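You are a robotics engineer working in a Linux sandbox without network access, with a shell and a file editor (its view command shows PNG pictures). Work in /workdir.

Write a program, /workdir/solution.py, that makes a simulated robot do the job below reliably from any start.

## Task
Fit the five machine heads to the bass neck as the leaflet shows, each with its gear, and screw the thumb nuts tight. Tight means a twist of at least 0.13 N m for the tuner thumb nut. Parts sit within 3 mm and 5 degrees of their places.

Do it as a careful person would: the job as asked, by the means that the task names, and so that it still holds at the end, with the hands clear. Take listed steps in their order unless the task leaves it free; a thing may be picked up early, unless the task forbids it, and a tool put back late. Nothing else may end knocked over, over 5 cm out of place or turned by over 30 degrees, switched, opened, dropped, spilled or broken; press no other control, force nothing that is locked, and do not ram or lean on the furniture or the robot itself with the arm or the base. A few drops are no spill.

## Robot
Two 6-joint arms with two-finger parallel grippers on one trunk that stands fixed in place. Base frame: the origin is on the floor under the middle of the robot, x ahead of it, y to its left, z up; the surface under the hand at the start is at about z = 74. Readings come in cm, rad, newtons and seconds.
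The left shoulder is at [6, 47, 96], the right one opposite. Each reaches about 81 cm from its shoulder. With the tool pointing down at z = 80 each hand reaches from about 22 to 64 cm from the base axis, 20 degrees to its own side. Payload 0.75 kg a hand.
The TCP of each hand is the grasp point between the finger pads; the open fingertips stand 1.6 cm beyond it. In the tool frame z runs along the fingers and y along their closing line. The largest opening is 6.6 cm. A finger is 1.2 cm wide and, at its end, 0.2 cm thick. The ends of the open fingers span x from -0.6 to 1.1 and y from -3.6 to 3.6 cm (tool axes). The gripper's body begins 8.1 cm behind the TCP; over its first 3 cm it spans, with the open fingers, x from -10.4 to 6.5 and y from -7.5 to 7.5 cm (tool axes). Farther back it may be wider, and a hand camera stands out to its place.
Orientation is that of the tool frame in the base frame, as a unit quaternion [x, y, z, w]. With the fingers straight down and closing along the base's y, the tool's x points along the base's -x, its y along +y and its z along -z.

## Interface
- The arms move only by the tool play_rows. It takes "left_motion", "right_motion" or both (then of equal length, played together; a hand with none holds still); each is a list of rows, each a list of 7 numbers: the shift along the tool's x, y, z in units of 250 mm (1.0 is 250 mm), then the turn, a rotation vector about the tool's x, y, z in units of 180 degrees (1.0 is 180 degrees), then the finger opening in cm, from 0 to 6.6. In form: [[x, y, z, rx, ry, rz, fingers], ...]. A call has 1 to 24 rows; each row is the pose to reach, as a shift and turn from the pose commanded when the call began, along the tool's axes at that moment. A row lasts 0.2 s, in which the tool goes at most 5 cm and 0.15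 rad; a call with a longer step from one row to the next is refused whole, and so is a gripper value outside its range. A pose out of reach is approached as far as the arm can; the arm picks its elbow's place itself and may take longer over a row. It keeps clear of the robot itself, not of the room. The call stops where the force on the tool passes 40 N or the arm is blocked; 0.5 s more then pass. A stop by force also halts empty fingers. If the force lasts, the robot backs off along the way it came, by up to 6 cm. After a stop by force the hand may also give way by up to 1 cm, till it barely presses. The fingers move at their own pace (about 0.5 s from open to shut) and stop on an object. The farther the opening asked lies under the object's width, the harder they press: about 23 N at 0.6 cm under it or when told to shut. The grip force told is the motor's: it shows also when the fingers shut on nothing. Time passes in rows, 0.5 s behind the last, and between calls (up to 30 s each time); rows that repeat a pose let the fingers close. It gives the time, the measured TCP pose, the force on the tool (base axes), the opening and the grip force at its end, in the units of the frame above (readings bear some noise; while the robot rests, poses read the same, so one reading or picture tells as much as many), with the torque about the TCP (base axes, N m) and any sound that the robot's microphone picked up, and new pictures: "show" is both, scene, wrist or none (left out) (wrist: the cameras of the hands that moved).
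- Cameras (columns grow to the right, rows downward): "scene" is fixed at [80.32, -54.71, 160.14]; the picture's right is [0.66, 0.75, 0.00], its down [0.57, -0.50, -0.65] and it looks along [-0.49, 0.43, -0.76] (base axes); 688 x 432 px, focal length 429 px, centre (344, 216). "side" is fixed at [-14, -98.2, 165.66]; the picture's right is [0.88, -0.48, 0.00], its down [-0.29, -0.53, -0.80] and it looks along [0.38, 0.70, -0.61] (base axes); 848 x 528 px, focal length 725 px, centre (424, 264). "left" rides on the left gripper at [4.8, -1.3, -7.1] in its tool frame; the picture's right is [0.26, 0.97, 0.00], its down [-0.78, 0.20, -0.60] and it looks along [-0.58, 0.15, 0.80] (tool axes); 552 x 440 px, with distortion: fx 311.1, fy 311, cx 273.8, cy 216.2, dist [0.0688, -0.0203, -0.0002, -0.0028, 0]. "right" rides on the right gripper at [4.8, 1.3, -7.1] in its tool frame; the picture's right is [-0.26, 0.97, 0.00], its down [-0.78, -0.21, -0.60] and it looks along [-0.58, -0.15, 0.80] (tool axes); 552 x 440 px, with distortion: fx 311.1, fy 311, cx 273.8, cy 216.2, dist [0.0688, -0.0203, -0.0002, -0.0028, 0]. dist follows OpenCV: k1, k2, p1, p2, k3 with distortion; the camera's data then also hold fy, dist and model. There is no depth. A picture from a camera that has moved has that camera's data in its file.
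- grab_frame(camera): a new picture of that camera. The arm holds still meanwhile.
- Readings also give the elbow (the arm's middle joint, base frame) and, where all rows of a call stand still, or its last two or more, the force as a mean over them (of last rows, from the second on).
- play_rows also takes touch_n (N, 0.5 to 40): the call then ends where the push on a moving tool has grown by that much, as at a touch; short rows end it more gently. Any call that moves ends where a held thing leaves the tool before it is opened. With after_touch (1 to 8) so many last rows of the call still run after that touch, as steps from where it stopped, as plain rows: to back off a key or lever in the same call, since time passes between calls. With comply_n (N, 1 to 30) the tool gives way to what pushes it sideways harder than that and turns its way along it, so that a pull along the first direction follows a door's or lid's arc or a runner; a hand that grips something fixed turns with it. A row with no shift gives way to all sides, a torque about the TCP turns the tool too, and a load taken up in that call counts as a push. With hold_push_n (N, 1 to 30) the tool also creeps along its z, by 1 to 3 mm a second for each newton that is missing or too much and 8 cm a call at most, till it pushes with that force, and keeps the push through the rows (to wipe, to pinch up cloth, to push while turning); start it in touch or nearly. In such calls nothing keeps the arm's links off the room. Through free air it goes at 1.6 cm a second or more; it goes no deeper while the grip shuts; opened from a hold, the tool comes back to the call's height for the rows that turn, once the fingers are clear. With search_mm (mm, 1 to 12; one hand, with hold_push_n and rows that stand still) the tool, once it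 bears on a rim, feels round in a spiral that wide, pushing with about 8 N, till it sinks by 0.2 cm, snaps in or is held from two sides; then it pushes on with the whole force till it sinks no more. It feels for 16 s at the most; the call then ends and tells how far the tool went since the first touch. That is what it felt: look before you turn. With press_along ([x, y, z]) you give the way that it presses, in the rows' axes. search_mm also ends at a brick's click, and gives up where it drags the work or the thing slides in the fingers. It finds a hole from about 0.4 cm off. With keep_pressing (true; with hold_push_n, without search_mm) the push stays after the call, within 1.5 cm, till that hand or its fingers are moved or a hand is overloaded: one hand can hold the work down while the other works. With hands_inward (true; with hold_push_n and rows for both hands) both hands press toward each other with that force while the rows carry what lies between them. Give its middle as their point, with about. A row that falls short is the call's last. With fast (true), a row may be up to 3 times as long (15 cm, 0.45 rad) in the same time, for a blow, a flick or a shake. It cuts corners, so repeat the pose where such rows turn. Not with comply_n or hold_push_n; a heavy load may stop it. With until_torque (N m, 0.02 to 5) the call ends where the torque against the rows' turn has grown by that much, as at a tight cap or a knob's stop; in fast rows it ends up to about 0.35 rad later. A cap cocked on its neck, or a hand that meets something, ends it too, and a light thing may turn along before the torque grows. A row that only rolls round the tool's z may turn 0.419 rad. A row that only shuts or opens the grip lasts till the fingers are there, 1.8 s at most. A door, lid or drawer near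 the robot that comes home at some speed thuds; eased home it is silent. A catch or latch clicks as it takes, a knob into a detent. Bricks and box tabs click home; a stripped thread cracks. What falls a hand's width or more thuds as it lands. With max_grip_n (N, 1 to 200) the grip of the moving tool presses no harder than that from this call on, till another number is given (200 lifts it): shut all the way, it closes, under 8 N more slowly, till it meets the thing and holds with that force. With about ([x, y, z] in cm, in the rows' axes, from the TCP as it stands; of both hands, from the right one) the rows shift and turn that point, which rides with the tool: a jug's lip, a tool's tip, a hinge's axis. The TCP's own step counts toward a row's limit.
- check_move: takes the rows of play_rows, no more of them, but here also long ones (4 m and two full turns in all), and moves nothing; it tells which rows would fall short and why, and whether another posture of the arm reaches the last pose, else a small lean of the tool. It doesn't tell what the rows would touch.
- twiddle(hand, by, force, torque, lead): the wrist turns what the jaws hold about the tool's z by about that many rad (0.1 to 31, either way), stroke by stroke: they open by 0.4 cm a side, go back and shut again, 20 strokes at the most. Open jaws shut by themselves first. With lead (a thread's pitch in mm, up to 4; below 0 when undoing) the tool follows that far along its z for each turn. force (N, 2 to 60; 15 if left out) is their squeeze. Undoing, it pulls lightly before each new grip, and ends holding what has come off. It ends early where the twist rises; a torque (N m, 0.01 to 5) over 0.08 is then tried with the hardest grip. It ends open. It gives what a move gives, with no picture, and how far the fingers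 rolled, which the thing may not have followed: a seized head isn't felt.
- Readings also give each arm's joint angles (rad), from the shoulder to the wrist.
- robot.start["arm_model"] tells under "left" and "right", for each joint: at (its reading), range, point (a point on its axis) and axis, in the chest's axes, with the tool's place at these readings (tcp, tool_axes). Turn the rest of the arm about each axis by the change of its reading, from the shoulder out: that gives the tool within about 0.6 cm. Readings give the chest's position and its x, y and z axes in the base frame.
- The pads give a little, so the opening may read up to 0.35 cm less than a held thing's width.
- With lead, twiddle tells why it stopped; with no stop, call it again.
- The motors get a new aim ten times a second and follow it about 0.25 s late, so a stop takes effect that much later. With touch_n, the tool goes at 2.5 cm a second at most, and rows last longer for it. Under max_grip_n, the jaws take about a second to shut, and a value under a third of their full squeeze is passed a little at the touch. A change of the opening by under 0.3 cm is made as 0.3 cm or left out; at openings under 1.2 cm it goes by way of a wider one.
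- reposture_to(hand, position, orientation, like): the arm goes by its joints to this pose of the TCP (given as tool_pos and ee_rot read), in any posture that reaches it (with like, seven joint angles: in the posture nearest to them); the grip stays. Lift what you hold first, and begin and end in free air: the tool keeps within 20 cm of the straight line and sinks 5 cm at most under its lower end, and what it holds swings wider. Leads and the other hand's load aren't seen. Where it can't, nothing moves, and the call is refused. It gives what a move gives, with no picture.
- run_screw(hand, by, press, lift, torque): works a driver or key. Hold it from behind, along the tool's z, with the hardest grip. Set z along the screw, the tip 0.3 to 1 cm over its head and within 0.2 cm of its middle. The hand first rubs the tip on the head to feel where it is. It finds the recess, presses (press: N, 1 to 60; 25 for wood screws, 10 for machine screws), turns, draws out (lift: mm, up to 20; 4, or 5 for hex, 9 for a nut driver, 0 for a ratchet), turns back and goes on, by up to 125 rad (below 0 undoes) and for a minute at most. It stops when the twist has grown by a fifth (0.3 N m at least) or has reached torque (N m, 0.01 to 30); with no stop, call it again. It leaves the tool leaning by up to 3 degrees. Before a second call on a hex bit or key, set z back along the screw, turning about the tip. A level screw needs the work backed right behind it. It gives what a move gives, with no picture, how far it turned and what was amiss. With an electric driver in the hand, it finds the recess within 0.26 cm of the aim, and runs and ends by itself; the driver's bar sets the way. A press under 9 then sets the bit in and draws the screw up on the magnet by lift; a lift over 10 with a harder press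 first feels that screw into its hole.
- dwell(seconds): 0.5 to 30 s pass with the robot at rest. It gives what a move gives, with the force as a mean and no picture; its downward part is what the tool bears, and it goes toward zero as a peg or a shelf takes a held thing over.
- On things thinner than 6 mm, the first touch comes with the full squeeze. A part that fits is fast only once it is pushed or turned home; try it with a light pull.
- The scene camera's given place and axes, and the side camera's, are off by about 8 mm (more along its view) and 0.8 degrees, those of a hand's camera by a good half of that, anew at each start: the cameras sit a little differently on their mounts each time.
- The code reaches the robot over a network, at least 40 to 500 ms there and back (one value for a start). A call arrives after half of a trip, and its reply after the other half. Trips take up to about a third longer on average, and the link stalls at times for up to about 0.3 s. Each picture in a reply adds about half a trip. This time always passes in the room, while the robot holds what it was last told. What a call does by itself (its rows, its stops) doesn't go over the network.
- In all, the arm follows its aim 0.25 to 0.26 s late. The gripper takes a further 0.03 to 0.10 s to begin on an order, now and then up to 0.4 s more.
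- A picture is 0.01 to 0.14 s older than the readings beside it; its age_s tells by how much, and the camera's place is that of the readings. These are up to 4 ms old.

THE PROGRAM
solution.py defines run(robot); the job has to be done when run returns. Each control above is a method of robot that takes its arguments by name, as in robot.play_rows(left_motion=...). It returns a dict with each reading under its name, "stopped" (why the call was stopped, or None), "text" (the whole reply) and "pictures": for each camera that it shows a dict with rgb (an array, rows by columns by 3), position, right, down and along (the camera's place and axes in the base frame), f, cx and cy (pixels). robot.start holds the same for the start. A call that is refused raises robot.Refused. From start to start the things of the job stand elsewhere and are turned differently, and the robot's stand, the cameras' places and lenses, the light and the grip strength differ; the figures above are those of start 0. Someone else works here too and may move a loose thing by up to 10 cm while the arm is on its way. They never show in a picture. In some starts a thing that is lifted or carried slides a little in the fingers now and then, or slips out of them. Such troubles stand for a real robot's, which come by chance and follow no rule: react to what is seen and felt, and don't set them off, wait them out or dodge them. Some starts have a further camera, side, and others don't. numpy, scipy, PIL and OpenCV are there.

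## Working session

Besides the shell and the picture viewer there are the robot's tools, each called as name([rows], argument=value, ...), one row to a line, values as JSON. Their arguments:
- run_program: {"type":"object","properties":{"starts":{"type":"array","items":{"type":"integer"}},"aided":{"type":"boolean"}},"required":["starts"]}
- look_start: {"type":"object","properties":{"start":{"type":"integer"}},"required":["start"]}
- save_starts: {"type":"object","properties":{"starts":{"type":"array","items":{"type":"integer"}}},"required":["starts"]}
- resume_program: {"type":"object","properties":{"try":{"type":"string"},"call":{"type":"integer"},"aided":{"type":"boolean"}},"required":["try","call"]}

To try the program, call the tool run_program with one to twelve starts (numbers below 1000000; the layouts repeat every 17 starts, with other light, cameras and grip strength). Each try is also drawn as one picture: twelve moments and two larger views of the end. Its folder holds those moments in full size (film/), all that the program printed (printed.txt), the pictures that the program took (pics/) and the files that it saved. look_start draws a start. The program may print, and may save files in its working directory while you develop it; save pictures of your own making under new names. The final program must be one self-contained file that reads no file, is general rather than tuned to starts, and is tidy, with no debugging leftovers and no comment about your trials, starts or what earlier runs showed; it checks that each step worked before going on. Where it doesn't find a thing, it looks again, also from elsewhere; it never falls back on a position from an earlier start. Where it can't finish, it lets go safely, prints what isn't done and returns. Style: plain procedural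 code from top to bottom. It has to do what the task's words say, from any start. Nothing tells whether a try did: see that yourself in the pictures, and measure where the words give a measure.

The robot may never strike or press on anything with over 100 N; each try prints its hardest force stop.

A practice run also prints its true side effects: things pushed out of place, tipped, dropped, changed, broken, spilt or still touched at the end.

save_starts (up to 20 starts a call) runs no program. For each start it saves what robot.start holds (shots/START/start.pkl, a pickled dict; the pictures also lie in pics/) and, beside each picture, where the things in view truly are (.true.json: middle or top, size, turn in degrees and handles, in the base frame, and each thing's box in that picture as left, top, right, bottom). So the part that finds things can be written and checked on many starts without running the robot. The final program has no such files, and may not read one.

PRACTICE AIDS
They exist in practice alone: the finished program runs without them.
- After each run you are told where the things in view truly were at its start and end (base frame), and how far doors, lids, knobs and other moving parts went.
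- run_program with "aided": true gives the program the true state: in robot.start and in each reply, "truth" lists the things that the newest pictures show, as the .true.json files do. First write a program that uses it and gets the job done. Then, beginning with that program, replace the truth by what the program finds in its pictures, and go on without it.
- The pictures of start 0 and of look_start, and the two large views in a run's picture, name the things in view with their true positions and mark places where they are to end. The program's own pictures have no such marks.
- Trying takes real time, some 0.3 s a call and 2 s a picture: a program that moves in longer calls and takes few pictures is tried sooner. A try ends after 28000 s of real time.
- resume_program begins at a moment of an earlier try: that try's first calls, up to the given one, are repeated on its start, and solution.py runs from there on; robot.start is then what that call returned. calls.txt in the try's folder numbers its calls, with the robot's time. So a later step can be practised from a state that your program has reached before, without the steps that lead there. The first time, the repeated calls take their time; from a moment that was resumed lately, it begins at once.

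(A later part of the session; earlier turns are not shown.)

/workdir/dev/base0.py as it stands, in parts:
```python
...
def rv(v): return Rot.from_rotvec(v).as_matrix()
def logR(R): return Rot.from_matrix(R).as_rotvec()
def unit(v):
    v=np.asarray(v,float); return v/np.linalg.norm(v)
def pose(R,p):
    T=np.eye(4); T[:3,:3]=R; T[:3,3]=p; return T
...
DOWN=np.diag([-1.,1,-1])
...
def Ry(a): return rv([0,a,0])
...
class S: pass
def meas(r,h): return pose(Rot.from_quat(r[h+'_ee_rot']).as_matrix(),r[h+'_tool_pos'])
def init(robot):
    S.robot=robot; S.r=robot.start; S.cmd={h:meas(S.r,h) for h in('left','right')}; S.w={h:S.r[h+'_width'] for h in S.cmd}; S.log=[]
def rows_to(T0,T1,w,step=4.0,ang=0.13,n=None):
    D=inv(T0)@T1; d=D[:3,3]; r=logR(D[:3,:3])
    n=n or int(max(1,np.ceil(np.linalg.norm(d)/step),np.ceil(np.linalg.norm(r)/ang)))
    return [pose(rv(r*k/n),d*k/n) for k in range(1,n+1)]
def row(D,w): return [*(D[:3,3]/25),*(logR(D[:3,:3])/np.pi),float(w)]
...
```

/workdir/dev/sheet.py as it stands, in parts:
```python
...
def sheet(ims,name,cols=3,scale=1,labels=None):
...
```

View /workdir/v/a.png

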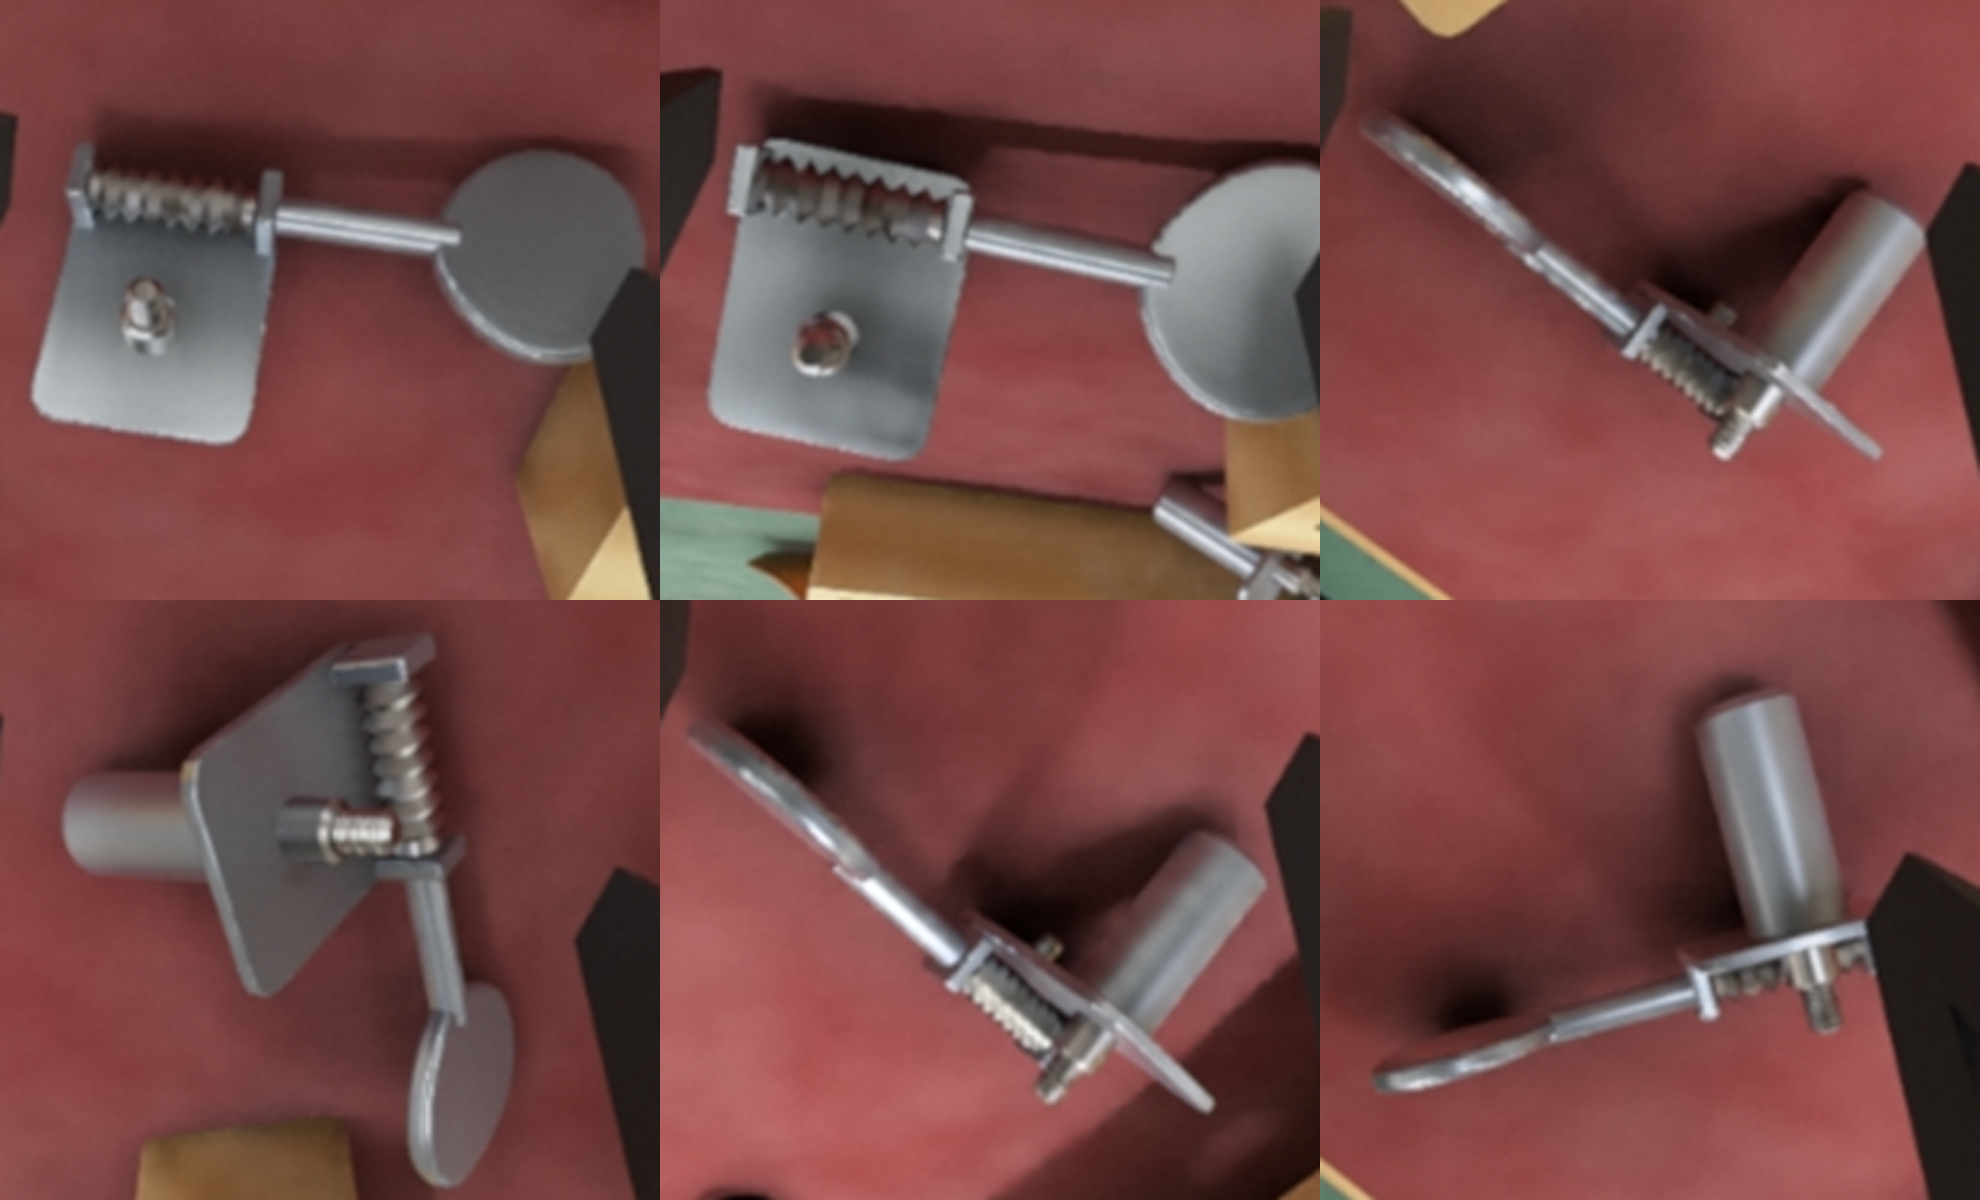

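View /workdir/runs/003_start0/film.png

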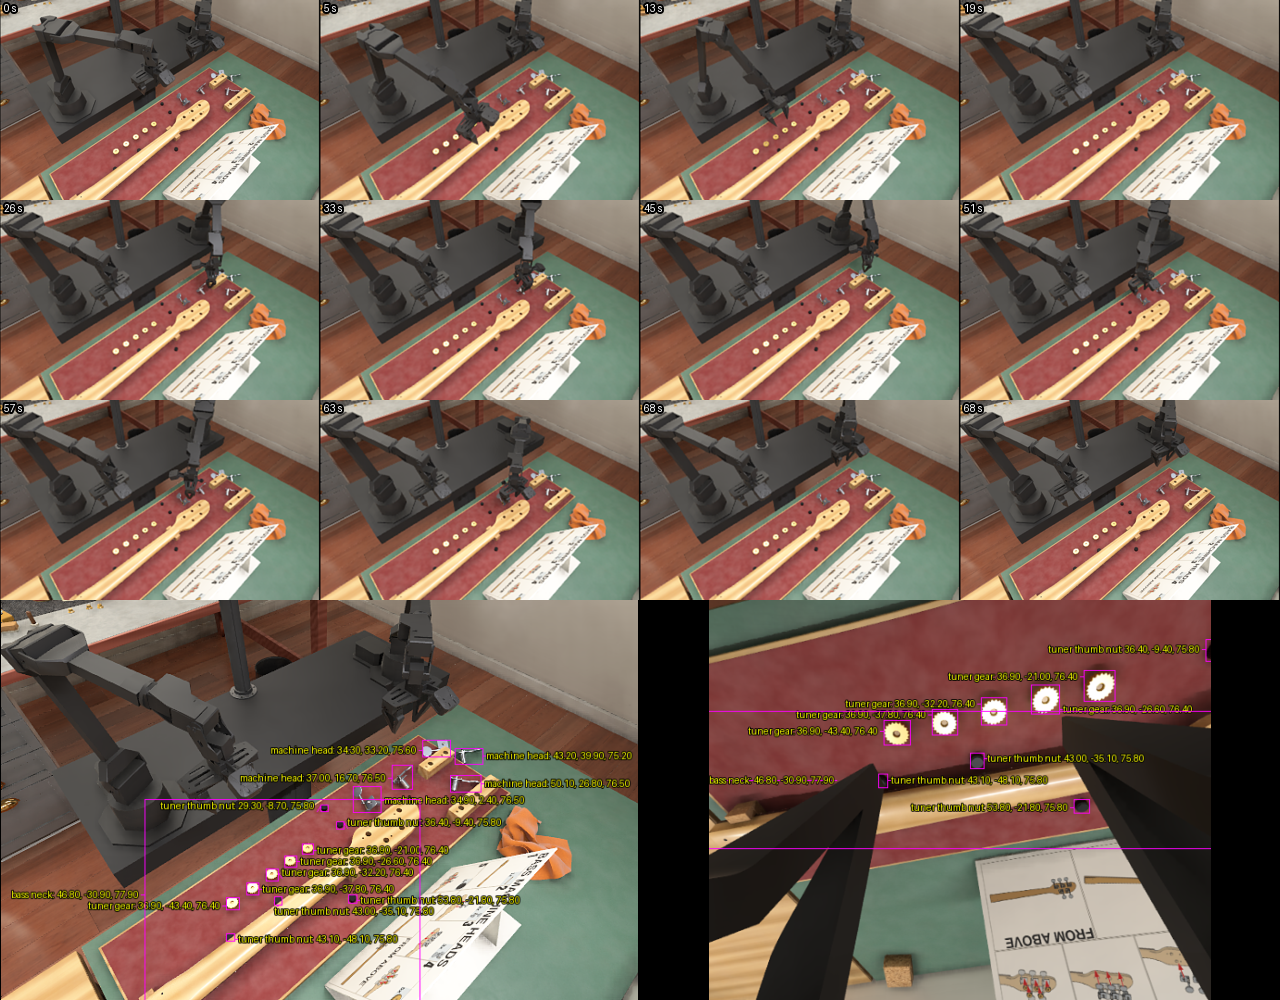

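```bash
cd /workdir; cat > dev/kin0.py <<'EOF'
def chain(model):
    idx=[0,1,3,4,5,6]
    return dict(at=np.array(model['at'])[idx],pt=np.array(model['point'])[idx]+[0,0,96],ax=np.array([unit(model['axis'][i]) for i in idx]),rng=np.array(model['range'])[idx],
        T=pose(Rot.from_matrix(np.array(model['tool_axes']).T).as_matrix(),np.array(model['tcp'])+[0,0,96]))
def fk(c,q):
    T=np.eye(4); J=np.zeros((6,6)); P=[]
    for i in range(6):
        a=T[:3,:3]@c['ax'][i]; p=T[:3,:3]@c['pt'][i]+T[:3,3]; P.append((a,p))
        R=rv(c['ax'][i]*(q[i]-c['at'][i])); T=T@pose(R,c['pt'][i]-R@c['pt'][i])
    T=T@c['T']
    for i,(a,p) in enumerate(P): J[:3,i]=np.cross(a,T[:3,3]-p); J[3:,i]=a
    return T,J
def ik(c,T,q):
    q=np.array(q,float)
    for _ in range(50):
        M,J=fk(c,q); e=np.r_[T[:3,3]-M[:3,3],logR(T[:3,:3]@M[:3,:3].T)]
        d=np.linalg.solve(J.T@np.diag([1,1,1,400,400,400])@J+1e-3*np.eye(6),J.T@np.diag([1,1,1,400,400,400])@e)
        q+=d*min(1,0.2/max(1e-9,abs(d).max()))
        if abs(d).max()<1e-6: break
    return q
def joints(r,h): return np.array(r[h+'_joint angles'])[[0,1,3,4,5,6]]
EOF
cat dev/base0.py dev/kin0.py > solution.py; cat >> solution.py <<'EOF'
def run(robot):
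    init(robot)
    h='left'; c=chain(robot.start['arm_model'][h])
    np.set_printoptions(suppress=True,precision=1,linewidth=200)
    out=[]
    def go(q,hold=0,tag=''):
        T=fk(c,q)[0]
        rows=[row(D,6.6) for D in rows_to(S.cmd[h],T,6.6)]; rows+=rows[-1:]*hold
        S.r=robot.play_rows(left_motion=rows); S.cmd[h]=T; rep(q,tag)
    def rep(q,tag):
        qm=ik(c,meas(S.r,h),joints(S.r,h)); J=fk(c,qm)[1]
        tau=J.T@np.r_[np.array(S.r['left_contact_force'])/100,S.r['left_moment']]
        out.append((tag,q.copy(),qm,tau,S.r['clock']))
        print(tag,S.r['clock'],'cmd',(q-q0)*1000,'got',(qm-q0)*1000,'tau',tau)
    q0=ik(c,pose(DOWN@Ry(0.3),[42,12,88]),joints(S.r,h))
    print(q0*1000,(ik(c,meas(S.r,h),joints(S.r,h))-joints(S.r,h))*1000)
    go(q0)
    for k in range(3):
        S.r=robot.dwell(seconds=2); rep(q0,'dwell')
    for k in list(range(0,8))+list(range(8,-9,-1))+list(range(-8,1)):
        go(q0+0.005*k,tag='ramp')
    for k in range(3): go(q0,tag='same')
    go(q0+0.1); go(q0); S.r=robot.dwell(seconds=5); rep(q0,'dwell'); go(q0-0.1); go(q0); S.r=robot.dwell(seconds=5); rep(q0,'dwell')
    pickle.dump(out,open('out.pkl','wb'))
EOF
```

```text
(no output)
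```

run_program(starts=[0])

```text
start 0: the program ran to its end; ended at 56 s after 47 calls; force stops 0; side effects: none; picture: runs/004_start0/film.png
truly, at the start (base frame, cm): machine head middle [43.2, 39.9, 75.2], turned 135.0 degrees; tuner gear middle [36.9, -21.0, 76.4], turned -90.0 degrees; machine head middle [50.1, 26.8, 76.5], turned 110.0 degrees; tuner gear middle [36.9, -26.6, 76.4], turned -90.0 degrees; machine head middle [34.9, 2.4, 76.5], turned -120.0 degrees; tuner gear middle [36.9, -32.2, 76.4], turned -90.0 degrees; machine head middle [34.3, 33.2, 75.6], turned -36.0 degrees; tuner gear middle [36.9, -37.8, 76.4], turned -90.0 degrees; machine head middle [37.0, 16.7, 76.5], turned 176.0 degrees; tuner gear middle [36.9, -43.4, 76.4], turned -90.0 degrees; tuner thumb nut middle [36.4, -9.4, 75.8], turned -165.0 degrees; tuner thumb nut middle [53.8, -21.8, 75.8], turned 47.0 degrees; tuner thumb nut middle [29.3, -8.7, 75.8], turned 109.0 degrees; tuner thumb nut middle [43.0, -35.1, 75.8], turned -118.0 degrees; tuner thumb nut middle [43.1, -48.1, 75.8], turned -50.0 degrees; neck work board middle [43.1, -17.5, 76.3], turned -90.0 degrees
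truly, at the end (base frame, cm): machine head middle [43.2, 39.9, 75.2], turned 135.0 degrees; tuner gear middle [36.9, -21.0, 76.4], turned -90.0 degrees; machine head middle [50.1, 26.8, 76.5], turned 110.0 degrees; tuner gear middle [36.9, -26.6, 76.4], turned -90.0 degrees; machine head middle [34.9, 2.4, 76.5], turned -120.0 degrees; tuner gear middle [36.9, -32.2, 76.4], turned -90.0 degrees; machine head middle [34.3, 33.2, 75.6], turned -36.0 degrees; tuner gear middle [36.9, -37.8, 76.4], turned -90.0 degrees; machine head middle [37.0, 16.7, 76.5], turned 176.0 degrees; tuner gear middle [36.9, -43.4, 76.4], turned -90.0 degrees; tuner thumb nut middle [36.4, -9.4, 75.8], turned -165.0 degrees; tuner thumb nut middle [53.8, -21.8, 75.8], turned 47.0 degrees; tuner thumb nut middle [29.3, -8.7, 75.8], turned 109.0 degrees; tuner thumb nut middle [43.0, -35.1, 75.8], turned -118.0 degrees; tuner thumb nut middle [43.1, -48.1, 75.8], turned -50.0 degrees; neck work board middle [43.1, -17.5, 76.3], turned -90.0 degrees
tau [ 0.2  2.6  1.3  0.  -0.3  0.1]
ramp 28.2 cmd [-30. -30. -30. -30. -30. -30.] got [-25.3  -5.  -31.9 -25.1 -21.6 -29.8] tau [ 0.2  1.6 -0.7  0.1 -1.5  0. ]
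ramp 29.0 cmd [-35. -35. -35. -35. -35. -35.] got [-28.9  -9.3 -36.5 -29.6 -27.1 -32.6] tau [ 0.5  2.1  0.5  0.2 -0.6  0.1]
ramp 29.9 cmd [-40. -40. -40. -40. -40. -40.] got [-34.4 -14.9 -44.5 -33.3 -35.6 -41.5] tau [-0.3  0.9 -1.2  0.1 -1.5  0.1]
ramp 30.7 cmd [-40. -40. -40. -40. -40. -40.] got [-34.9 -14.2 -46.5 -33.4 -34.3 -41.8] tau [ 0.1  1.3 -1.2  0.2 -1.8  0.1]
ramp 31.5 cmd [-35. -35. -35. -35. -35. -35.] got [-35.1 -14.6 -46.6 -33.4 -31.2 -37.6] tau [-0.5  0.5 -2.1 -0.2 -2.4 -0.1]
ramp 32.4 cmd [-30. -30. -30. -30. -30. -30.] got [-34.8 -16.9 -42.4 -26.2 -23.6 -37.4] tau [ 0.2  0.8  0.7 -0.1  0.2 -0.1]
ramp 33.2 cmd [-25. -25. -25. -25. -25. -25.] got [-29.3 -17.6 -41.3 -26.3 -16.6 -29.4] tau [-0.7  0.1  0.6 -0.4  0.5 -0.1]
ramp 34.0 cmd [-20. -20. -20. -20. -20. -20.] got [-29.4 -15.6 -42.6 -18.4 -10.6 -27.6] tau [-0.6 -1.4 -1.6 -0.2 -0.8 -0.1]
ramp 34.8 cmd [-15. -15. -15. -15. -15. -15.] got [-22.9 -14.6 -35.  -11.6  -6.8 -20. ] tau [-0.8 -1.6 -1.5 -0.3 -0.5 -0.1]
ramp 35.6 cmd [-10. -10. -10. -10. -10. -10.] got [-18.3 -13.4 -17.   -8.4 -10.5 -17.7] tau [-0.5 -1.3 -1.5 -0.1 -0.7 -0.1]
ramp 36.4 cmd [-5. -5. -5. -5. -5. -5.] got [ -9.6 -15.4  -3.   -2.1 -12.   -8.8] tau [-0.1 -1.7 -1.4  0.1 -0.4  0.1]
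ramp 37.3 cmd [0. 0. 0. 0. 0. 0.] got [-3.3 -9.7 -0.4  2.6 -3.4 -6.9] tau [ 0.3 -0.9  0.2  0.   0.6 -0.1]
same 38.1 cmd [0. 0. 0. 0. 0. 0.] got [-3.4 -7.9 -1.3  5.  -1.2 -7.1] tau [-0.  -0.9 -0.1  0.1  0.4 -0.1]
same 38.9 cmd [0. 0. 0. 0. 0. 0.] got [-3.4 -8.4  0.   5.  -2.  -7.3] tau [ 0.1 -0.9  0.   0.1  0.4 -0.1]
same 39.7 cmd [0. 0. 0. 0. 0. 0.] got [-3.8 -7.3 -1.4  6.2 -0.2 -7.5] tau [-0.2 -0.4  0.2 -0.   0.3 -0. ]
 40.9 cmd [100. 100. 100. 100. 100. 100.] got [ 99.4  96.   81.9  93.1 103.8  98. ] tau [-0.1 -0.5  0.4 -0.2  0.6 -0.1]
 42.1 cmd [0. 0. 0. 0. 0. 0.] got [-0.8 23.9  5.9  3.1  3.1 -1.7] tau [ 0.6  2.1  1.   0.2 -0.2  0.1]
dwell 47.7 cmd [0. 0. 0. 0. 0. 0.] got [-1.1 22.8 -1.3  2.8  1.5 -1.3] tau [-0.3  1.1 -1.4 -0.1 -1.9  0.1]
 48.9 cmd [-100. -100. -100. -100. -100. -100.] got [-100.5  -74.1 -101.4  -93.6  -88.3  -95.6] tau [ 0.1  1.8  0.4  0.1 -0.6  0.1]
 50.1 cmd [0. 0. 0. 0. 0. 0.] got [ -6.9  -2.2 -19.4   0.7   4.1  -8.5] tau [-0.3 -1.1 -0.6 -0.1 -0.  -0.1]
dwell 55.7 cmd [0. 0. 0. 0. 0. 0.] got [ -6.7   0.1 -17.8   4.3   7.8  -8.7] tau [-0.1 -0.8  0.2 -0.1  0.6 -0.1]
```

```bash
cd /workdir; cat runs/004_start0/printed.txt | sed 's/  */ /g' | head -32
```

```text
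[ 695.9 775.3 1003.2 191.1 1596.4 677.5] [-0.4 0.6 1. 1. 0.2 0.8]
 1.4 cmd [0. 0. 0. 0. 0. 0.] got [ 5.9 -14. 16.4 -1.3 -7.7 9.1] tau [ 0. 1.6 4. -0.4 2.8 0.1]
dwell 4.0 cmd [0. 0. 0. 0. 0. 0.] got [ 5.7 -14.3 17.1 1.5 -10.3 6.3] tau [ 0.1 0.8 3.1 -0.3 2.3 0.1]
dwell 6.6 cmd [0. 0. 0. 0. 0. 0.] got [ 5.7 -13.1 14.8 1.5 -9.2 6.5] tau [ 0.4 1. 2.9 -0.2 2.1 0.1]
dwell 9.2 cmd [0. 0. 0. 0. 0. 0.] got [ 5.7 -12.5 13.7 1.5 -8.7 6.7] tau [ 0.2 0.2 2.4 -0.2 2. 0.1]
ramp 10.0 cmd [0. 0. 0. 0. 0. 0.] got [ 5.2 -13. 14.6 2.9 -10.3 5.8] tau [ 0.1 0.6 2.3 -0.2 1.8 0.1]
ramp 10.8 cmd [5. 5. 5. 5. 5. 5.] got [ 5.8 -3.4 14. 8.1 2.7 6.3] tau [ 0.4 1.6 3.8 -0.3 2.7 0.1]
ramp 11.6 cmd [10. 10. 10. 10. 10. 10.] got [ 5.9 5.6 7.5 13.2 9. 8.3] tau [ 0.4 0.4 1.9 -0.2 1.5 -0.1]
ramp 12.5 cmd [15. 15. 15. 15. 15. 15.] got [10.3 14.1 7.6 20.4 16. 13.9] tau [ 0.1 -0.2 1.2 -0.2 1.2 -0.1]
ramp 13.3 cmd [20. 20. 20. 20. 20. 20.] got [18.6 18.7 8.7 20.5 23.3 16.2] tau [ 0.2 0.2 2. -0.1 1.7 -0.1]
ramp 14.3 cmd [25. 25. 25. 25. 25. 25.] got [20.3 29.7 7.3 28.1 37. 19.7] tau [-0.1 -0.2 1.3 -0.3 1.4 -0.1]
ramp 15.3 cmd [30. 30. 30. 30. 30. 30.] got [27.9 29.8 15.5 30.1 32.7 27.6] tau [ 0.1 -0.8 -0.1 -0.1 0.3 -0.1]
ramp 16.1 cmd [35. 35. 35. 35. 35. 35.] got [32.8 32.7 19.1 34.3 36.5 35.9] tau [-0.1 -0.8 0.3 -0.2 0.6 -0.1]
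ramp 16.9 cmd [40. 40. 40. 40. 40. 40.] got [34.2 36.4 28.6 39.9 38.1 37.4] tau [-0.4 -1.2 -1.4 -0.1 -0.6 -0.1]
ramp 17.7 cmd [35. 35. 35. 35. 35. 35.] got [34.6 38.9 23.9 39.8 42.7 38.7] tau [ 0.6 1.2 3.7 -0.1 2.7 0.1]
ramp 18.5 cmd [30. 30. 30. 30. 30. 30.] got [34.6 39. 23.1 38.6 33.6 35.7] tau [-0.2 0.5 1. -0.1 0.7 0.1]
ramp 19.3 cmd [25. 25. 25. 25. 25. 25.] got [32. 38.7 20.2 26.4 33.6 32.7] tau [0.5 1.8 2.2 0. 1.1 0.1]
ramp 20.1 cmd [20. 20. 20. 20. 20. 20.] got [27.8 40.9 7.3 25.2 31.4 23.5] tau [-0.4 1.2 0.8 -0.2 0.1 0.1]
ramp 20.9 cmd [15. 15. 15. 15. 15. 15.] got [21.1 39. 7.6 23.3 23.6 22.5] tau [ 0.5 2.2 1.4 0.1 -0. 0.1]
ramp 21.7 cmd [10. 10. 10. 10. 10. 10.] got [19.9 38.5 2.2 12.8 22.1 16.7] tau [-0. 2.2 0.7 -0. -0.5 0.1]
ramp 22.5 cmd [5. 5. 5. 5. 5. 5.] got [11.9 34.7 -4.2 10.8 15.2 9.3] tau [-0.1 2.5 0.9 -0.2 -0.5 0.1]
ramp 23.3 cmd [0. 0. 0. 0. 0. 0.] got [ 9.3 30.5 -11.7 2.8 9.4 6. ] tau [ 0.4 2.7 1. 0.1 -0.6 0.1]
ramp 24.1 cmd [-5. -5. -5. -5. -5. -5.] got [ -0.3 28.2 -18.5 3. 7.5 -2.8] tau [-0.1 1.3 -0.9 0. -1.5 0.1]
ramp 24.9 cmd [-10. -10. -10. -10. -10. -10.] got [ -2.6 19.1 -18.5 -4.3 -3.3 -8.6] tau [ 0.5 2.1 0.6 0.2 -0.6 0.1]
ramp 25.7 cmd [-15. -15. -15. -15. -15. -15.] got [ -7.3 13.7 -21.7 -11.2 -5. -10.1] tau [ 0.2 1.9 -0.2 0.1 -1.3 0.1]
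ramp 26.5 cmd [-20. -20. -20. -20. -20. -20.] got [-16.2 4.5 -25. -11.9 -14.9 -20.7] tau [-0.3 0.4 -2.4 0.2 -2.6 0.1]
ramp 27.3 cmd [-25. -25. -25. -25. -25. -25.] got [-19.2 -2.4 -22.3 -19.8 -22.6 -25.2] tau [ 0.2 2.6 1.3 0. -0.3 0.1]
ramp 28.2 cmd [-30. -30. -30. -30. -30. -30.] got [-25.3 -5. -31.9 -25.1 -21.6 -29.8] tau [ 0.2 1.6 -0.7 0.1 -1.5 0. ]
ramp 29.0 cmd [-35. -35. -35. -35. -35. -35.] got [-28.9 -9.3 -36.5 -29.6 -27.1 -32.6] tau [ 0.5 2.1 0.5 0.2 -0.6 0.1]
ramp 29.9 cmd [-40. -40. -40. -40. -40. -40.] got [-34.4 -14.9 -44.5 -33.3 -35.6 -41.5] tau [-0.3 0.9 -1.2 0.1 -1.5 0.1]
ramp 30.7 cmd [-40. -40. -40. -40. -40. -40.] got [-34.9 -14.2 -46.5 -33.4 -34.3 -41.8] tau [ 0.1 1.3 -1.2 0.2 -1.8 0.1]
ramp 31.5 cmd [-35. -35. -35. -35. -35. -35.] got [-35.1 -14.6 -46.6 -33.4 -31.2 -37.6] tau [-0.5 0.5 -2.1 -0.2 -2.4 -0.1]
```

```bash
cd /workdir; cat dev/base0.py dev/kin0.py > solution.py; cat >> solution.py <<'EOF'
def run(robot):
    init(robot)
    h='left'; c=chain(robot.start['arm_model'][h])
    out=[]
    def go(q,hold=0,tag=''):
        T=fk(c,q)[0]
        rows=[row(D,6.6) for D in rows_to(S.cmd[h],T,6.6)]; rows+=rows[-1:]*hold
        S.r=robot.play_rows(left_motion=rows); S.cmd[h]=T; rep(q,tag)
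    def rep(q,tag):
        out.append((tag,q.copy(),{k:v for k,v in S.r.items() if k!='pictures'}))
    q0=ik(c,pose(DOWN@Ry(0.3),[42,12,88]),joints(S.r,h))
    go(q0,tag='first')
    for j in range(6):
        e=np.eye(6)[j]
        for k in list(range(1,9))+list(range(7,-9,-1))+list(range(-7,1)):
            go(q0+0.005*k*e,tag=j)
    for rep_ in range(3):
        go(q0+0.1,tag='big'); go(q0,tag='back'); go(q0-0.1,tag='big'); go(q0,tag='back')
    pickle.dump((c,q0,out),open('out.pkl','wb'))
EOF
```

```text
(no output)
```

run_program(starts=[0])

```text
start 0: the program ran to its end; ended at 172 s after 205 calls; force stops 0; side effects: none; picture: runs/005_start0/film.png
truly, at the start (base frame, cm): machine head middle [43.2, 39.9, 75.2], turned 135.0 degrees; tuner gear middle [36.9, -21.0, 76.4], turned -90.0 degrees; machine head middle [50.1, 26.8, 76.5], turned 110.0 degrees; tuner gear middle [36.9, -26.6, 76.4], turned -90.0 degrees; machine head middle [34.9, 2.4, 76.5], turned -120.0 degrees; tuner gear middle [36.9, -32.2, 76.4], turned -90.0 degrees; machine head middle [34.3, 33.2, 75.6], turned -36.0 degrees; tuner gear middle [36.9, -37.8, 76.4], turned -90.0 degrees; machine head middle [37.0, 16.7, 76.5], turned 176.0 degrees; tuner gear middle [36.9, -43.4, 76.4], turned -90.0 degrees; tuner thumb nut middle [36.4, -9.4, 75.8], turned -165.0 degrees; tuner thumb nut middle [53.8, -21.8, 75.8], turned 47.0 degrees; tuner thumb nut middle [29.3, -8.7, 75.8], turned 109.0 degrees; tuner thumb nut middle [43.0, -35.1, 75.8], turned -118.0 degrees; tuner thumb nut middle [43.1, -48.1, 75.8], turned -50.0 degrees; neck work board middle [43.1, -17.5, 76.3], turned -90.0 degrees
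truly, at the end (base frame, cm): machine head middle [43.2, 39.9, 75.2], turned 135.0 degrees; tuner gear middle [36.9, -21.0, 76.4], turned -90.0 degrees; machine head middle [50.1, 26.8, 76.5], turned 110.0 degrees; tuner gear middle [36.9, -26.6, 76.4], turned -90.0 degrees; machine head middle [34.9, 2.4, 76.5], turned -120.0 degrees; tuner gear middle [36.9, -32.2, 76.4], turned -90.0 degrees; machine head middle [34.3, 33.2, 75.6], turned -36.0 degrees; tuner gear middle [36.9, -37.8, 76.4], turned -90.0 degrees; machine head middle [37.0, 16.7, 76.5], turned 176.0 degrees; tuner gear middle [36.9, -43.4, 76.4], turned -90.0 degrees; tuner thumb nut middle [36.4, -9.4, 75.8], turned -165.0 degrees; tuner thumb nut middle [53.8, -21.8, 75.8], turned 47.0 degrees; tuner thumb nut middle [29.3, -8.7, 75.8], turned 109.0 degrees; tuner thumb nut middle [43.0, -35.1, 75.8], turned -118.0 degrees; tuner thumb nut middle [43.1, -48.1, 75.8], turned -50.0 degrees; neck work board middle [43.1, -17.5, 76.3], turned -90.0 degrees
```

```bash
cd /workdir; cat > dev/plot.py <<'EOF'
import numpy as np,cv2
COL=[(200,0,0),(0,140,0),(0,0,220),(0,160,200),(180,0,180),(120,120,0),(0,0,0)]
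def plot(series,w=500,h=300,title='',dots=True,lines=True):
    im=np.full((h,w,3),255,np.uint8)
    X=np.concatenate([np.asarray(s[0],float) for s in series]);Y=np.concatenate([np.asarray(s[1],float) for s in series])
    x0,x1,y0,y1=X.min(),X.max()+1e-9,Y.min(),Y.max()+1e-9
    f=lambda x,y:(int(45+(x-x0)/(x1-x0)*(w-55)),int(h-20-(y-y0)/(y1-y0)*(h-40)))
    for t in np.linspace(0,1,5):
        y=y0+t*(y1-y0); cv2.line(im,f(x0,y),f(x1,y),(225,225,225)); cv2.putText(im,'%.3g'%y,(0,f(x0,y)[1]),0,0.38,(0,0,0))
        x=x0+t*(x1-x0); cv2.line(im,f(x,y0),f(x,y1),(225,225,225)); cv2.putText(im,'%.3g'%x,(f(x,y0)[0]-15,h-4),0,0.38,(0,0,0))
    if y0<0<y1: cv2.line(im,f(x0,0),f(x1,0),(150,150,150))
    for k,(x,y) in enumerate(series):
        P=[f(a,b) for a,b in zip(x,y)]
        if lines:
            for a,b in zip(P,P[1:]): cv2.line(im,a,b,COL[k%7],1,cv2.LINE_AA)
        if dots:
            for a in P: cv2.circle(im,a,2,COL[k%7],-1)
    cv2.putText(im,title,(50,13),0,0.45,(0,0,0))
    return im[...,::-1]
EOF
python3 -c "
import sys; sys.path.insert(0,'dev')
exec(open('dev/base0.py').read()); exec(open('dev/kin0.py').read())
from plot import *; from sheet import *
c,q0,out=pickle.load(open('runs/005_start0/out.pkl','rb'))
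L=[]
for j in range(6):
    o=[x for x in out if x[0]==j]
    x=[(q[j]-q0[j])*1000 for _,q,r in o]
    L.append(plot([(x,[(joints(r,'left')[i]-q0[i])*1000 for _,q,r in o]) for i in range(6)],title='joint %d'%j))
sheet(L,'v/a.png',3)
for t,q,r in out:
    if t in('first','big','back'): print(t,((joints(r,'left')-q)*1000).round(),r['left_contact_force'],r['left_moment'])
"
```

```text
first [  6. -12.  16.  -1.  -8.   8.] [-11.3, 10.6, -0.6] [0.03, -0.13, 0.14]
big [ -4.  -9.  -5.  -3.  -3. -10.] [1.3, 0.3, 2.2] [-0.09, -0.15, -0.08]
back [ -1.  30. -15.   4.  18.   3.] [0.8, -1.2, -3.6] [0.03, 0.15, 0.07]
big [-1. 23. 12. 12.  1.  3.] [1.1, -1.5, -4.8] [0.01, 0.12, 0.09]
back [ -1. -18.   8.   1. -11. -10.] [0.3, 0.7, 3.1] [-0.06, -0.11, -0.07]
big [  2.  -4. -16.  -3.  -1.  -5.] [1.1, 0.1, 1.5] [-0.05, -0.15, -0.1]
back [ 4. 26. -3.  6.  8.  1.] [1.7, -1.7, -4.0] [0.02, 0.14, 0.12]
big [ 6. 28. -9.  8. 21. 12.] [0.2, -0.5, -4.8] [-0.05, 0.02, 0.11]
back [  7.  -2. -12.   4.  -1.   3.] [-2.6, 3.1, 1.9] [-0.02, -0.2, -0.09]
big [  5. -13. -10.  -1.  -0.  -1.] [1.7, -1.2, 2.6] [-0.02, -0.11, -0.06]
back [ 7. 10. 27. 10. -4. 10.] [0.4, -1.9, -4.6] [0.04, 0.08, 0.08]
big [-1. 14. 20. 12.  1.  0.] [1.1, -1.3, -5.0] [0.0, 0.15, 0.11]
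back [ -3. -19.  13.   1.  -6.  -8.] [-3.0, 4.0, 2.0] [0.01, -0.13, -0.08]
```

View /workdir/v/a.png

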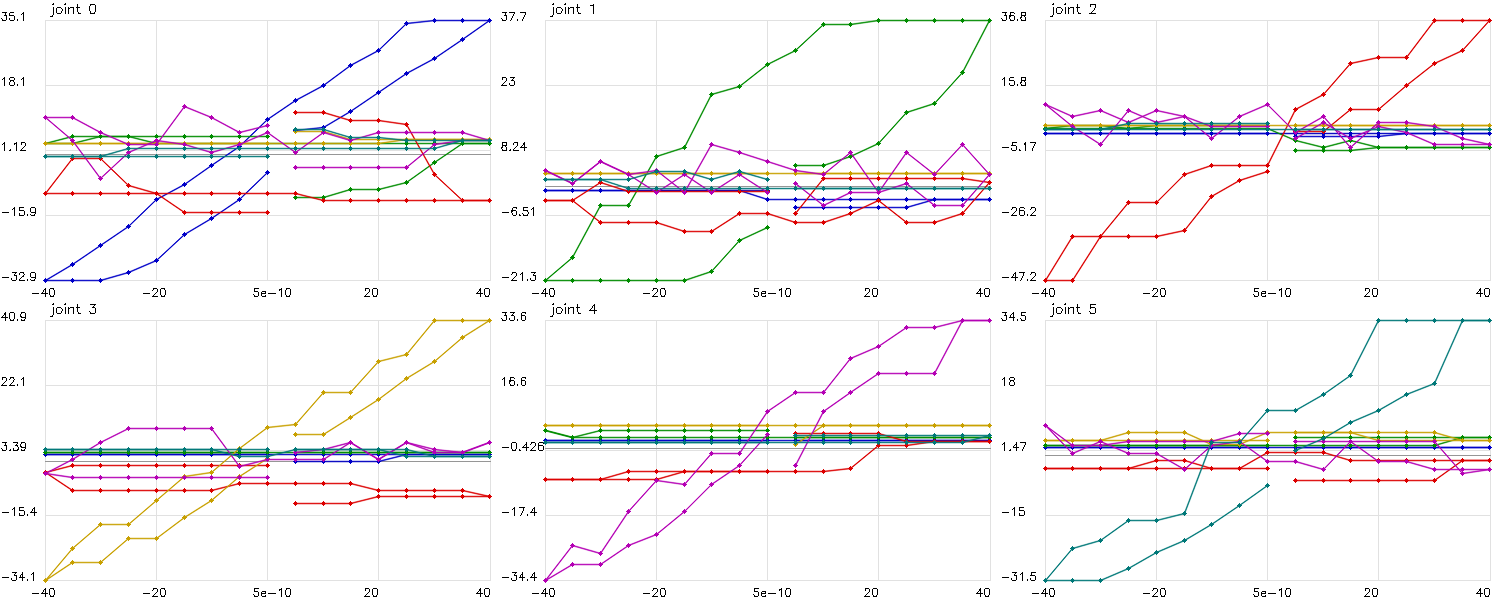

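```bash
cd /workdir; cat dev/base0.py dev/kin0.py > solution.py; cat >> solution.py <<'EOF'
def run(robot):
    init(robot)
    h='left'; c=chain(robot.start['arm_model'][h])
    out=[]
    def go(T,n=None,tag='',**kw):
        rows=[row(D,6.6) for D in rows_to(S.cmd[h],T,6.6,n=n)]
        S.r=robot.play_rows(left_motion=rows,**kw); S.cmd[h]=T; rep(tag)
    def rep(tag):
        out.append((tag,S.cmd[h].copy(),{k:v for k,v in S.r.items() if k!='pictures'}))
    T0=pose(DOWN@Ry(0.3),[42,12,90])
    sh=lambda d: pose(np.eye(3),d)@T0
    go(T0,tag='first')
    for k in range(20): go(T0,tag='zero')
    for k in range(10): S.r=robot.dwell(seconds=0.5); rep('dwell')
    for k in range(20): go(sh([0,0,0.01*(k%2)]),tag='tiny')
    for k in range(15): go(T0,n=10,tag='zero10')
    for k in range(20): go(sh([0,0,-0.05*k]),tag='slowz')
    for k in range(20): go(sh([0,0,-1-0.2*k]),tag='z')
    for k in range(10): go(sh([0,0,-3]),n=3,tag='up'); go(sh([0,0,-5]),n=10,tag='dn')
    for k in range(20): S.r=robot.play_rows(right_motion=[[0.004*(-1)**k,0,0,0,0,0,6.6]]); rep('other')
    pickle.dump((c,out),open('out.pkl','wb'))
EOF
```

```text
(no output)
```

run_program(starts=[0,1,2,3])

```text
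start 0: the program ran to its end; ended at 170 s after 146 calls; force stops 0; side effects: none; picture: runs/006_start0/film.png
truly, at the start (base frame, cm): machine head middle [43.2, 39.9, 75.2], turned 135.0 degrees; tuner gear middle [36.9, -21.0, 76.4], turned -90.0 degrees; machine head middle [50.1, 26.8, 76.5], turned 110.0 degrees; tuner gear middle [36.9, -26.6, 76.4], turned -90.0 degrees; machine head middle [34.9, 2.4, 76.5], turned -120.0 degrees; tuner gear middle [36.9, -32.2, 76.4], turned -90.0 degrees; machine head middle [34.3, 33.2, 75.6], turned -36.0 degrees; tuner gear middle [36.9, -37.8, 76.4], turned -90.0 degrees; machine head middle [37.0, 16.7, 76.5], turned 176.0 degrees; tuner gear middle [36.9, -43.4, 76.4], turned -90.0 degrees; tuner thumb nut middle [36.4, -9.4, 75.8], turned -165.0 degrees; tuner thumb nut middle [53.8, -21.8, 75.8], turned 47.0 degrees; tuner thumb nut middle [29.3, -8.7, 75.8], turned 109.0 degrees; tuner thumb nut middle [43.0, -35.1, 75.8], turned -118.0 degrees; tuner thumb nut middle [43.1, -48.1, 75.8], turned -50.0 degrees; neck work board middle [43.1, -17.5, 76.3], turned -90.0 degrees
truly, at the end (base frame, cm): machine head middle [43.2, 39.9, 75.2], turned 135.0 degrees; tuner gear middle [36.9, -21.0, 76.4], turned -90.0 degrees; machine head middle [50.1, 26.8, 76.5], turned 110.0 degrees; tuner gear middle [36.9, -26.6, 76.4], turned -90.0 degrees; machine head middle [34.9, 2.4, 76.5], turned -120.0 degrees; tuner gear middle [36.9, -32.2, 76.4], turned -90.0 degrees; machine head middle [34.3, 33.2, 75.6], turned -36.0 degrees; tuner gear middle [36.9, -37.8, 76.4], turned -90.0 degrees; machine head middle [37.0, 16.7, 76.5], turned 176.0 degrees; tuner gear middle [36.9, -43.4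, 76.4], turned -90.0 degrees; tuner thumb nut middle [36.4, -9.4, 75.8], turned -165.0 degrees; tuner thumb nut middle [53.8, -21.8, 75.8], turned 47.0 degrees; tuner thumb nut middle [29.3, -8.7, 75.8], turned 109.0 degrees; tuner thumb nut middle [43.0, -35.1, 75.8], turned -118.0 degrees; tuner thumb nut middle [43.1, -48.1, 75.8], turned -50.0 degrees; neck work board middle [43.1, -17.5, 76.3], turned -90.0 degrees

start 1: the program ran to its end; ended at 180 s after 146 calls; force stops 0; side effects: none; picture: runs/006_start1/film.png
truly, at the start (base frame, cm): machine head middle [49.2, 39.5, 75.8], turned 169.0 degrees; tuner gear middle [36.9, -16.0, 76.4], turned -90.0 degrees; machine head middle [43.4, 29.1, 76.3], turned 175.0 degrees; tuner gear middle [36.9, -21.6, 76.4], turned -90.0 degrees; machine head middle [34.1, 13.3, 76.5], turned 101.0 degrees; tuner gear middle [36.9, -27.2, 76.4], turned -90.0 degrees; machine head middle [40.0, 38.9, 77.6], turned -88.0 degrees; tuner gear middle [36.9, -32.8, 76.4], turned -90.0 degrees; machine head middle [28.9, 24.8, 76.5], turned -52.0 degrees; tuner gear middle [36.9, -38.4, 76.4], turned -90.0 degrees; tuner thumb nut middle [57.4, -7.6, 75.8], turned 101.0 degrees; tuner thumb nut middle [28.0, -19.4, 75.8], turned -179.0 degrees; tuner thumb nut middle [37.7, -11.6, 75.8], turned 51.0 degrees; tuner thumb nut middle [54.0, -12.9, 75.8], turned -73.0 degrees; tuner thumb nut middle [31.5, -45.9, 75.8], turned 30.0 degrees; bass neck middle [46.8, -25.9, 77.9], turned -90.0 degrees
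truly, at the end (base frame, cm): machine head middle [49.2, 39.5, 75.8], turned 169.0 degrees; tuner gear middle [36.9, -16.0, 76.4], turned -90.0 degrees; machine head middle [43.4, 29.1, 76.3], turned 175.0 degrees; tuner gear middle [36.9, -21.6, 76.4], turned -90.0 degrees; machine head middle [34.1, 13.3, 76.5], turned 101.0 degrees; tuner gear middle [36.9, -27.2, 76.4], turned -90.0 degrees; machine head middle [40.0, 38.9, 77.6], turned -88.0 degrees; tuner gear middle [36.9, -32.8, 76.4], turned -90.0 degrees; machine head middle [28.9, 24.8, 76.5], turned -52.0 degrees; tuner gear middle [36.9, -38.4, 76.4], turned -90.0 degrees; tuner thumb nut middle [57.4, -7.6, 75.8], turned 101.0 degrees; tuner thumb nut middle [28.0, -19.4, 75.8], turned -179.0 degrees; tuner thumb nut middle [37.7, -11.6, 75.8], turned 51.0 degrees; tuner thumb nut middle [54.0, -12.9, 75.8], turned -73.0 degrees; tuner thumb nut middle [31.5, -45.9, 75.8], turned 30.0 degrees; neck work board middle [43.1, -12.5, 76.3], turned -90.0 degrees

start 2: the program ran to its end; ended at 184 s after 146 calls; force stops 0; side effects: none; picture: runs/006_start2/film.png
truly, at the start (base frame, cm): machine head middle [54.8, 42.5, 75.2], turned 97.0 degrees; tuner gear middle [41.9, -21.0, 76.4], turned -90.0 degrees; machine head middle [38.0, 14.0, 76.5], turned -95.0 degrees; tuner gear middle [41.9, -26.6, 76.4], turned -90.0 degrees; machine head middle [54.2, 17.0, 76.5], turned -10.0 degrees; tuner gear middle [41.9, -32.2, 76.4], turned -90.0 degrees; machine head middle [37.7, 37.5, 75.8], turned 79.0 degrees; tuner gear middle [41.9, -37.8, 76.4], turned -90.0 degrees; machine head middle [35.8, 6.5, 76.5], turned 160.0 degrees; tuner gear middle [41.9, -43.4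, 76.4], turned -90.0 degrees; tuner thumb nut middle [47.5, -17.1, 75.8], turned -91.0 degrees; tuner thumb nut middle [29.7, -26.8, 74.5], turned 162.0 degrees; tuner thumb nut middle [60.1, -23.3, 75.8], turned 166.0 degrees; tuner thumb nut middle [42.5, -13.6, 75.8], turned -162.0 degrees; tuner thumb nut middle [47.7, -46.8, 75.8], turned 28.0 degrees; neck work board middle [48.1, -17.5, 76.3], turned -90.0 degrees
truly, at the end (base frame, cm): machine head middle [54.8, 42.5, 75.2], turned 97.0 degrees; tuner gear middle [41.9, -21.0, 76.4], turned -90.0 degrees; machine head middle [38.0, 14.0, 76.5], turned -95.0 degrees; tuner gear middle [41.9, -26.6, 76.4], turned -90.0 degrees; machine head middle [54.2, 17.0, 76.5], turned -10.0 degrees; tuner gear middle [41.9, -32.2, 76.4], turned -90.0 degrees; machine head middle [37.7, 37.5, 75.8], turned 79.0 degrees; tuner gear middle [41.9, -37.8, 76.4], turned -90.0 degrees; machine head middle [35.8, 6.5, 76.5], turned 160.0 degrees; tuner gear middle [41.9, -43.4, 76.4], turned -90.0 degrees; tuner thumb nut middle [47.5, -17.1, 75.8], turned -91.0 degrees; tuner thumb nut middle [29.7, -26.8, 74.5], turned 162.0 degrees; tuner thumb nut middle [60.1, -23.3, 75.8], turned 166.0 degrees; tuner thumb nut middle [42.5, -13.6, 75.8], turned -162.0 degrees; tuner thumb nut middle [47.7, -46.8, 75.8], turned 28.0 degrees; neck work board middle [48.1, -17.5, 76.3], turned -90.0 degrees

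start 3: the program ran to its end; ended at 170 s after 146 calls; force stops 0; side effects: none; picture: runs/006_start3/film.png
truly, at the start (base frame, cm): machine head middle [60.0, 33.4, 75.1], turned -103.0 degrees; tuner gear middle [41.9, -26.0, 76.4], turned -90.0 degrees; machine head middle [57.4, 18.2, 77.9], turned -90.0 degrees; tuner gear middle [41.9, -31.6, 76.4], turned -90.0 degrees; machine head middle [57.4, 11.0, 77.9], turned -90.0 degrees; tuner gear middle [41.9, -37.2, 76.4], turned -90.0 degrees; machine head middle [39.3, 35.9, 75.2], turned 49.0 degrees; tuner gear middle [41.9, -42.8, 76.4], turned -90.0 degrees; machine head middle [35.9, -10.2, 76.5], turned -151.0 degrees; tuner gear middle [41.9, -48.4, 76.4], turned -90.0 degrees; tuner thumb nut middle [59.7, -29.1, 75.8], turned -138.0 degrees; tuner thumb nut middle [47.6, -28.2, 75.8], turned 107.0 degrees; tuner thumb nut middle [42.2, -17.8, 75.8], turned -64.0 degrees; tuner thumb nut middle [35.7, -45.7, 75.8], turned 98.0 degrees; tuner thumb nut middle [29.5, -39.0, 74.5], turned 41.0 degrees; neck work board middle [48.1, -22.5, 76.3], turned -90.0 degrees
truly, at the end (base frame, cm): machine head middle [60.0, 33.4, 75.1], turned -103.0 degrees; tuner gear middle [41.9, -26.0, 76.4], turned -90.0 degrees; machine head middle [57.4, 18.2, 77.9], turned -90.0 degrees; tuner gear middle [41.9, -31.6, 76.4], turned -90.0 degrees; machine head middle [57.4, 11.0, 77.9], turned -90.0 degrees; tuner gear middle [41.9, -37.2, 76.4], turned -90.0 degrees; machine head middle [39.3, 35.9, 75.2], turned 49.0 degrees; tuner gear middle [41.9, -42.8, 76.4], turned -90.0 degrees; machine head middle [35.9, -10.2, 76.5], turned -151.0 degrees; tuner gear middle [41.9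, -48.4, 76.4], turned -90.0 degrees; tuner thumb nut middle [59.7, -29.1, 75.8], turned -138.0 degrees; tuner thumb nut middle [47.6, -28.2, 75.8], turned 107.0 degrees; tuner thumb nut middle [42.2, -17.8, 75.8], turned -64.0 degrees; tuner thumb nut middle [35.7, -45.7, 75.8], turned 98.0 degrees; tuner thumb nut middle [29.5, -39.0, 74.5], turned 41.0 degrees; neck work board middle [48.1, -22.5, 76.3], turned -90.0 degrees
```

```bash
cd /workdir; ls runs; python3 -c "
import sys,glob; sys.path.insert(0,'dev')
exec(open('dev/base0.py').read()); exec(open('dev/kin0.py').read())
from plot import *; from sheet import *
L=[]
for f in sorted(glob.glob('runs/00[6-9]*/out.pkl'))[:3]:
    c,out=pickle.load(open(f,'rb'))
    E=np.array([(joints(r,'left')-ik(c,T,joints(r,'left')))*1000 for t,T,r in out]); x=np.arange(len(E))
    L.append(plot([(x,E[:,i]) for i in range(6)],w=900,title='joint err'))
    E=np.array([(r['left_tool_pos']-T[:3,3])*10 for t,T,r in out])
    L.append(plot([(x,E[:,i]) for i in range(3)],w=900,title='pos err mm'))
sheet(L,'v/a.png',2)
"
```

```text
002_start1
003_start0
004_start0
005_start0
006_start0
006_start1
006_start2
006_start3
```

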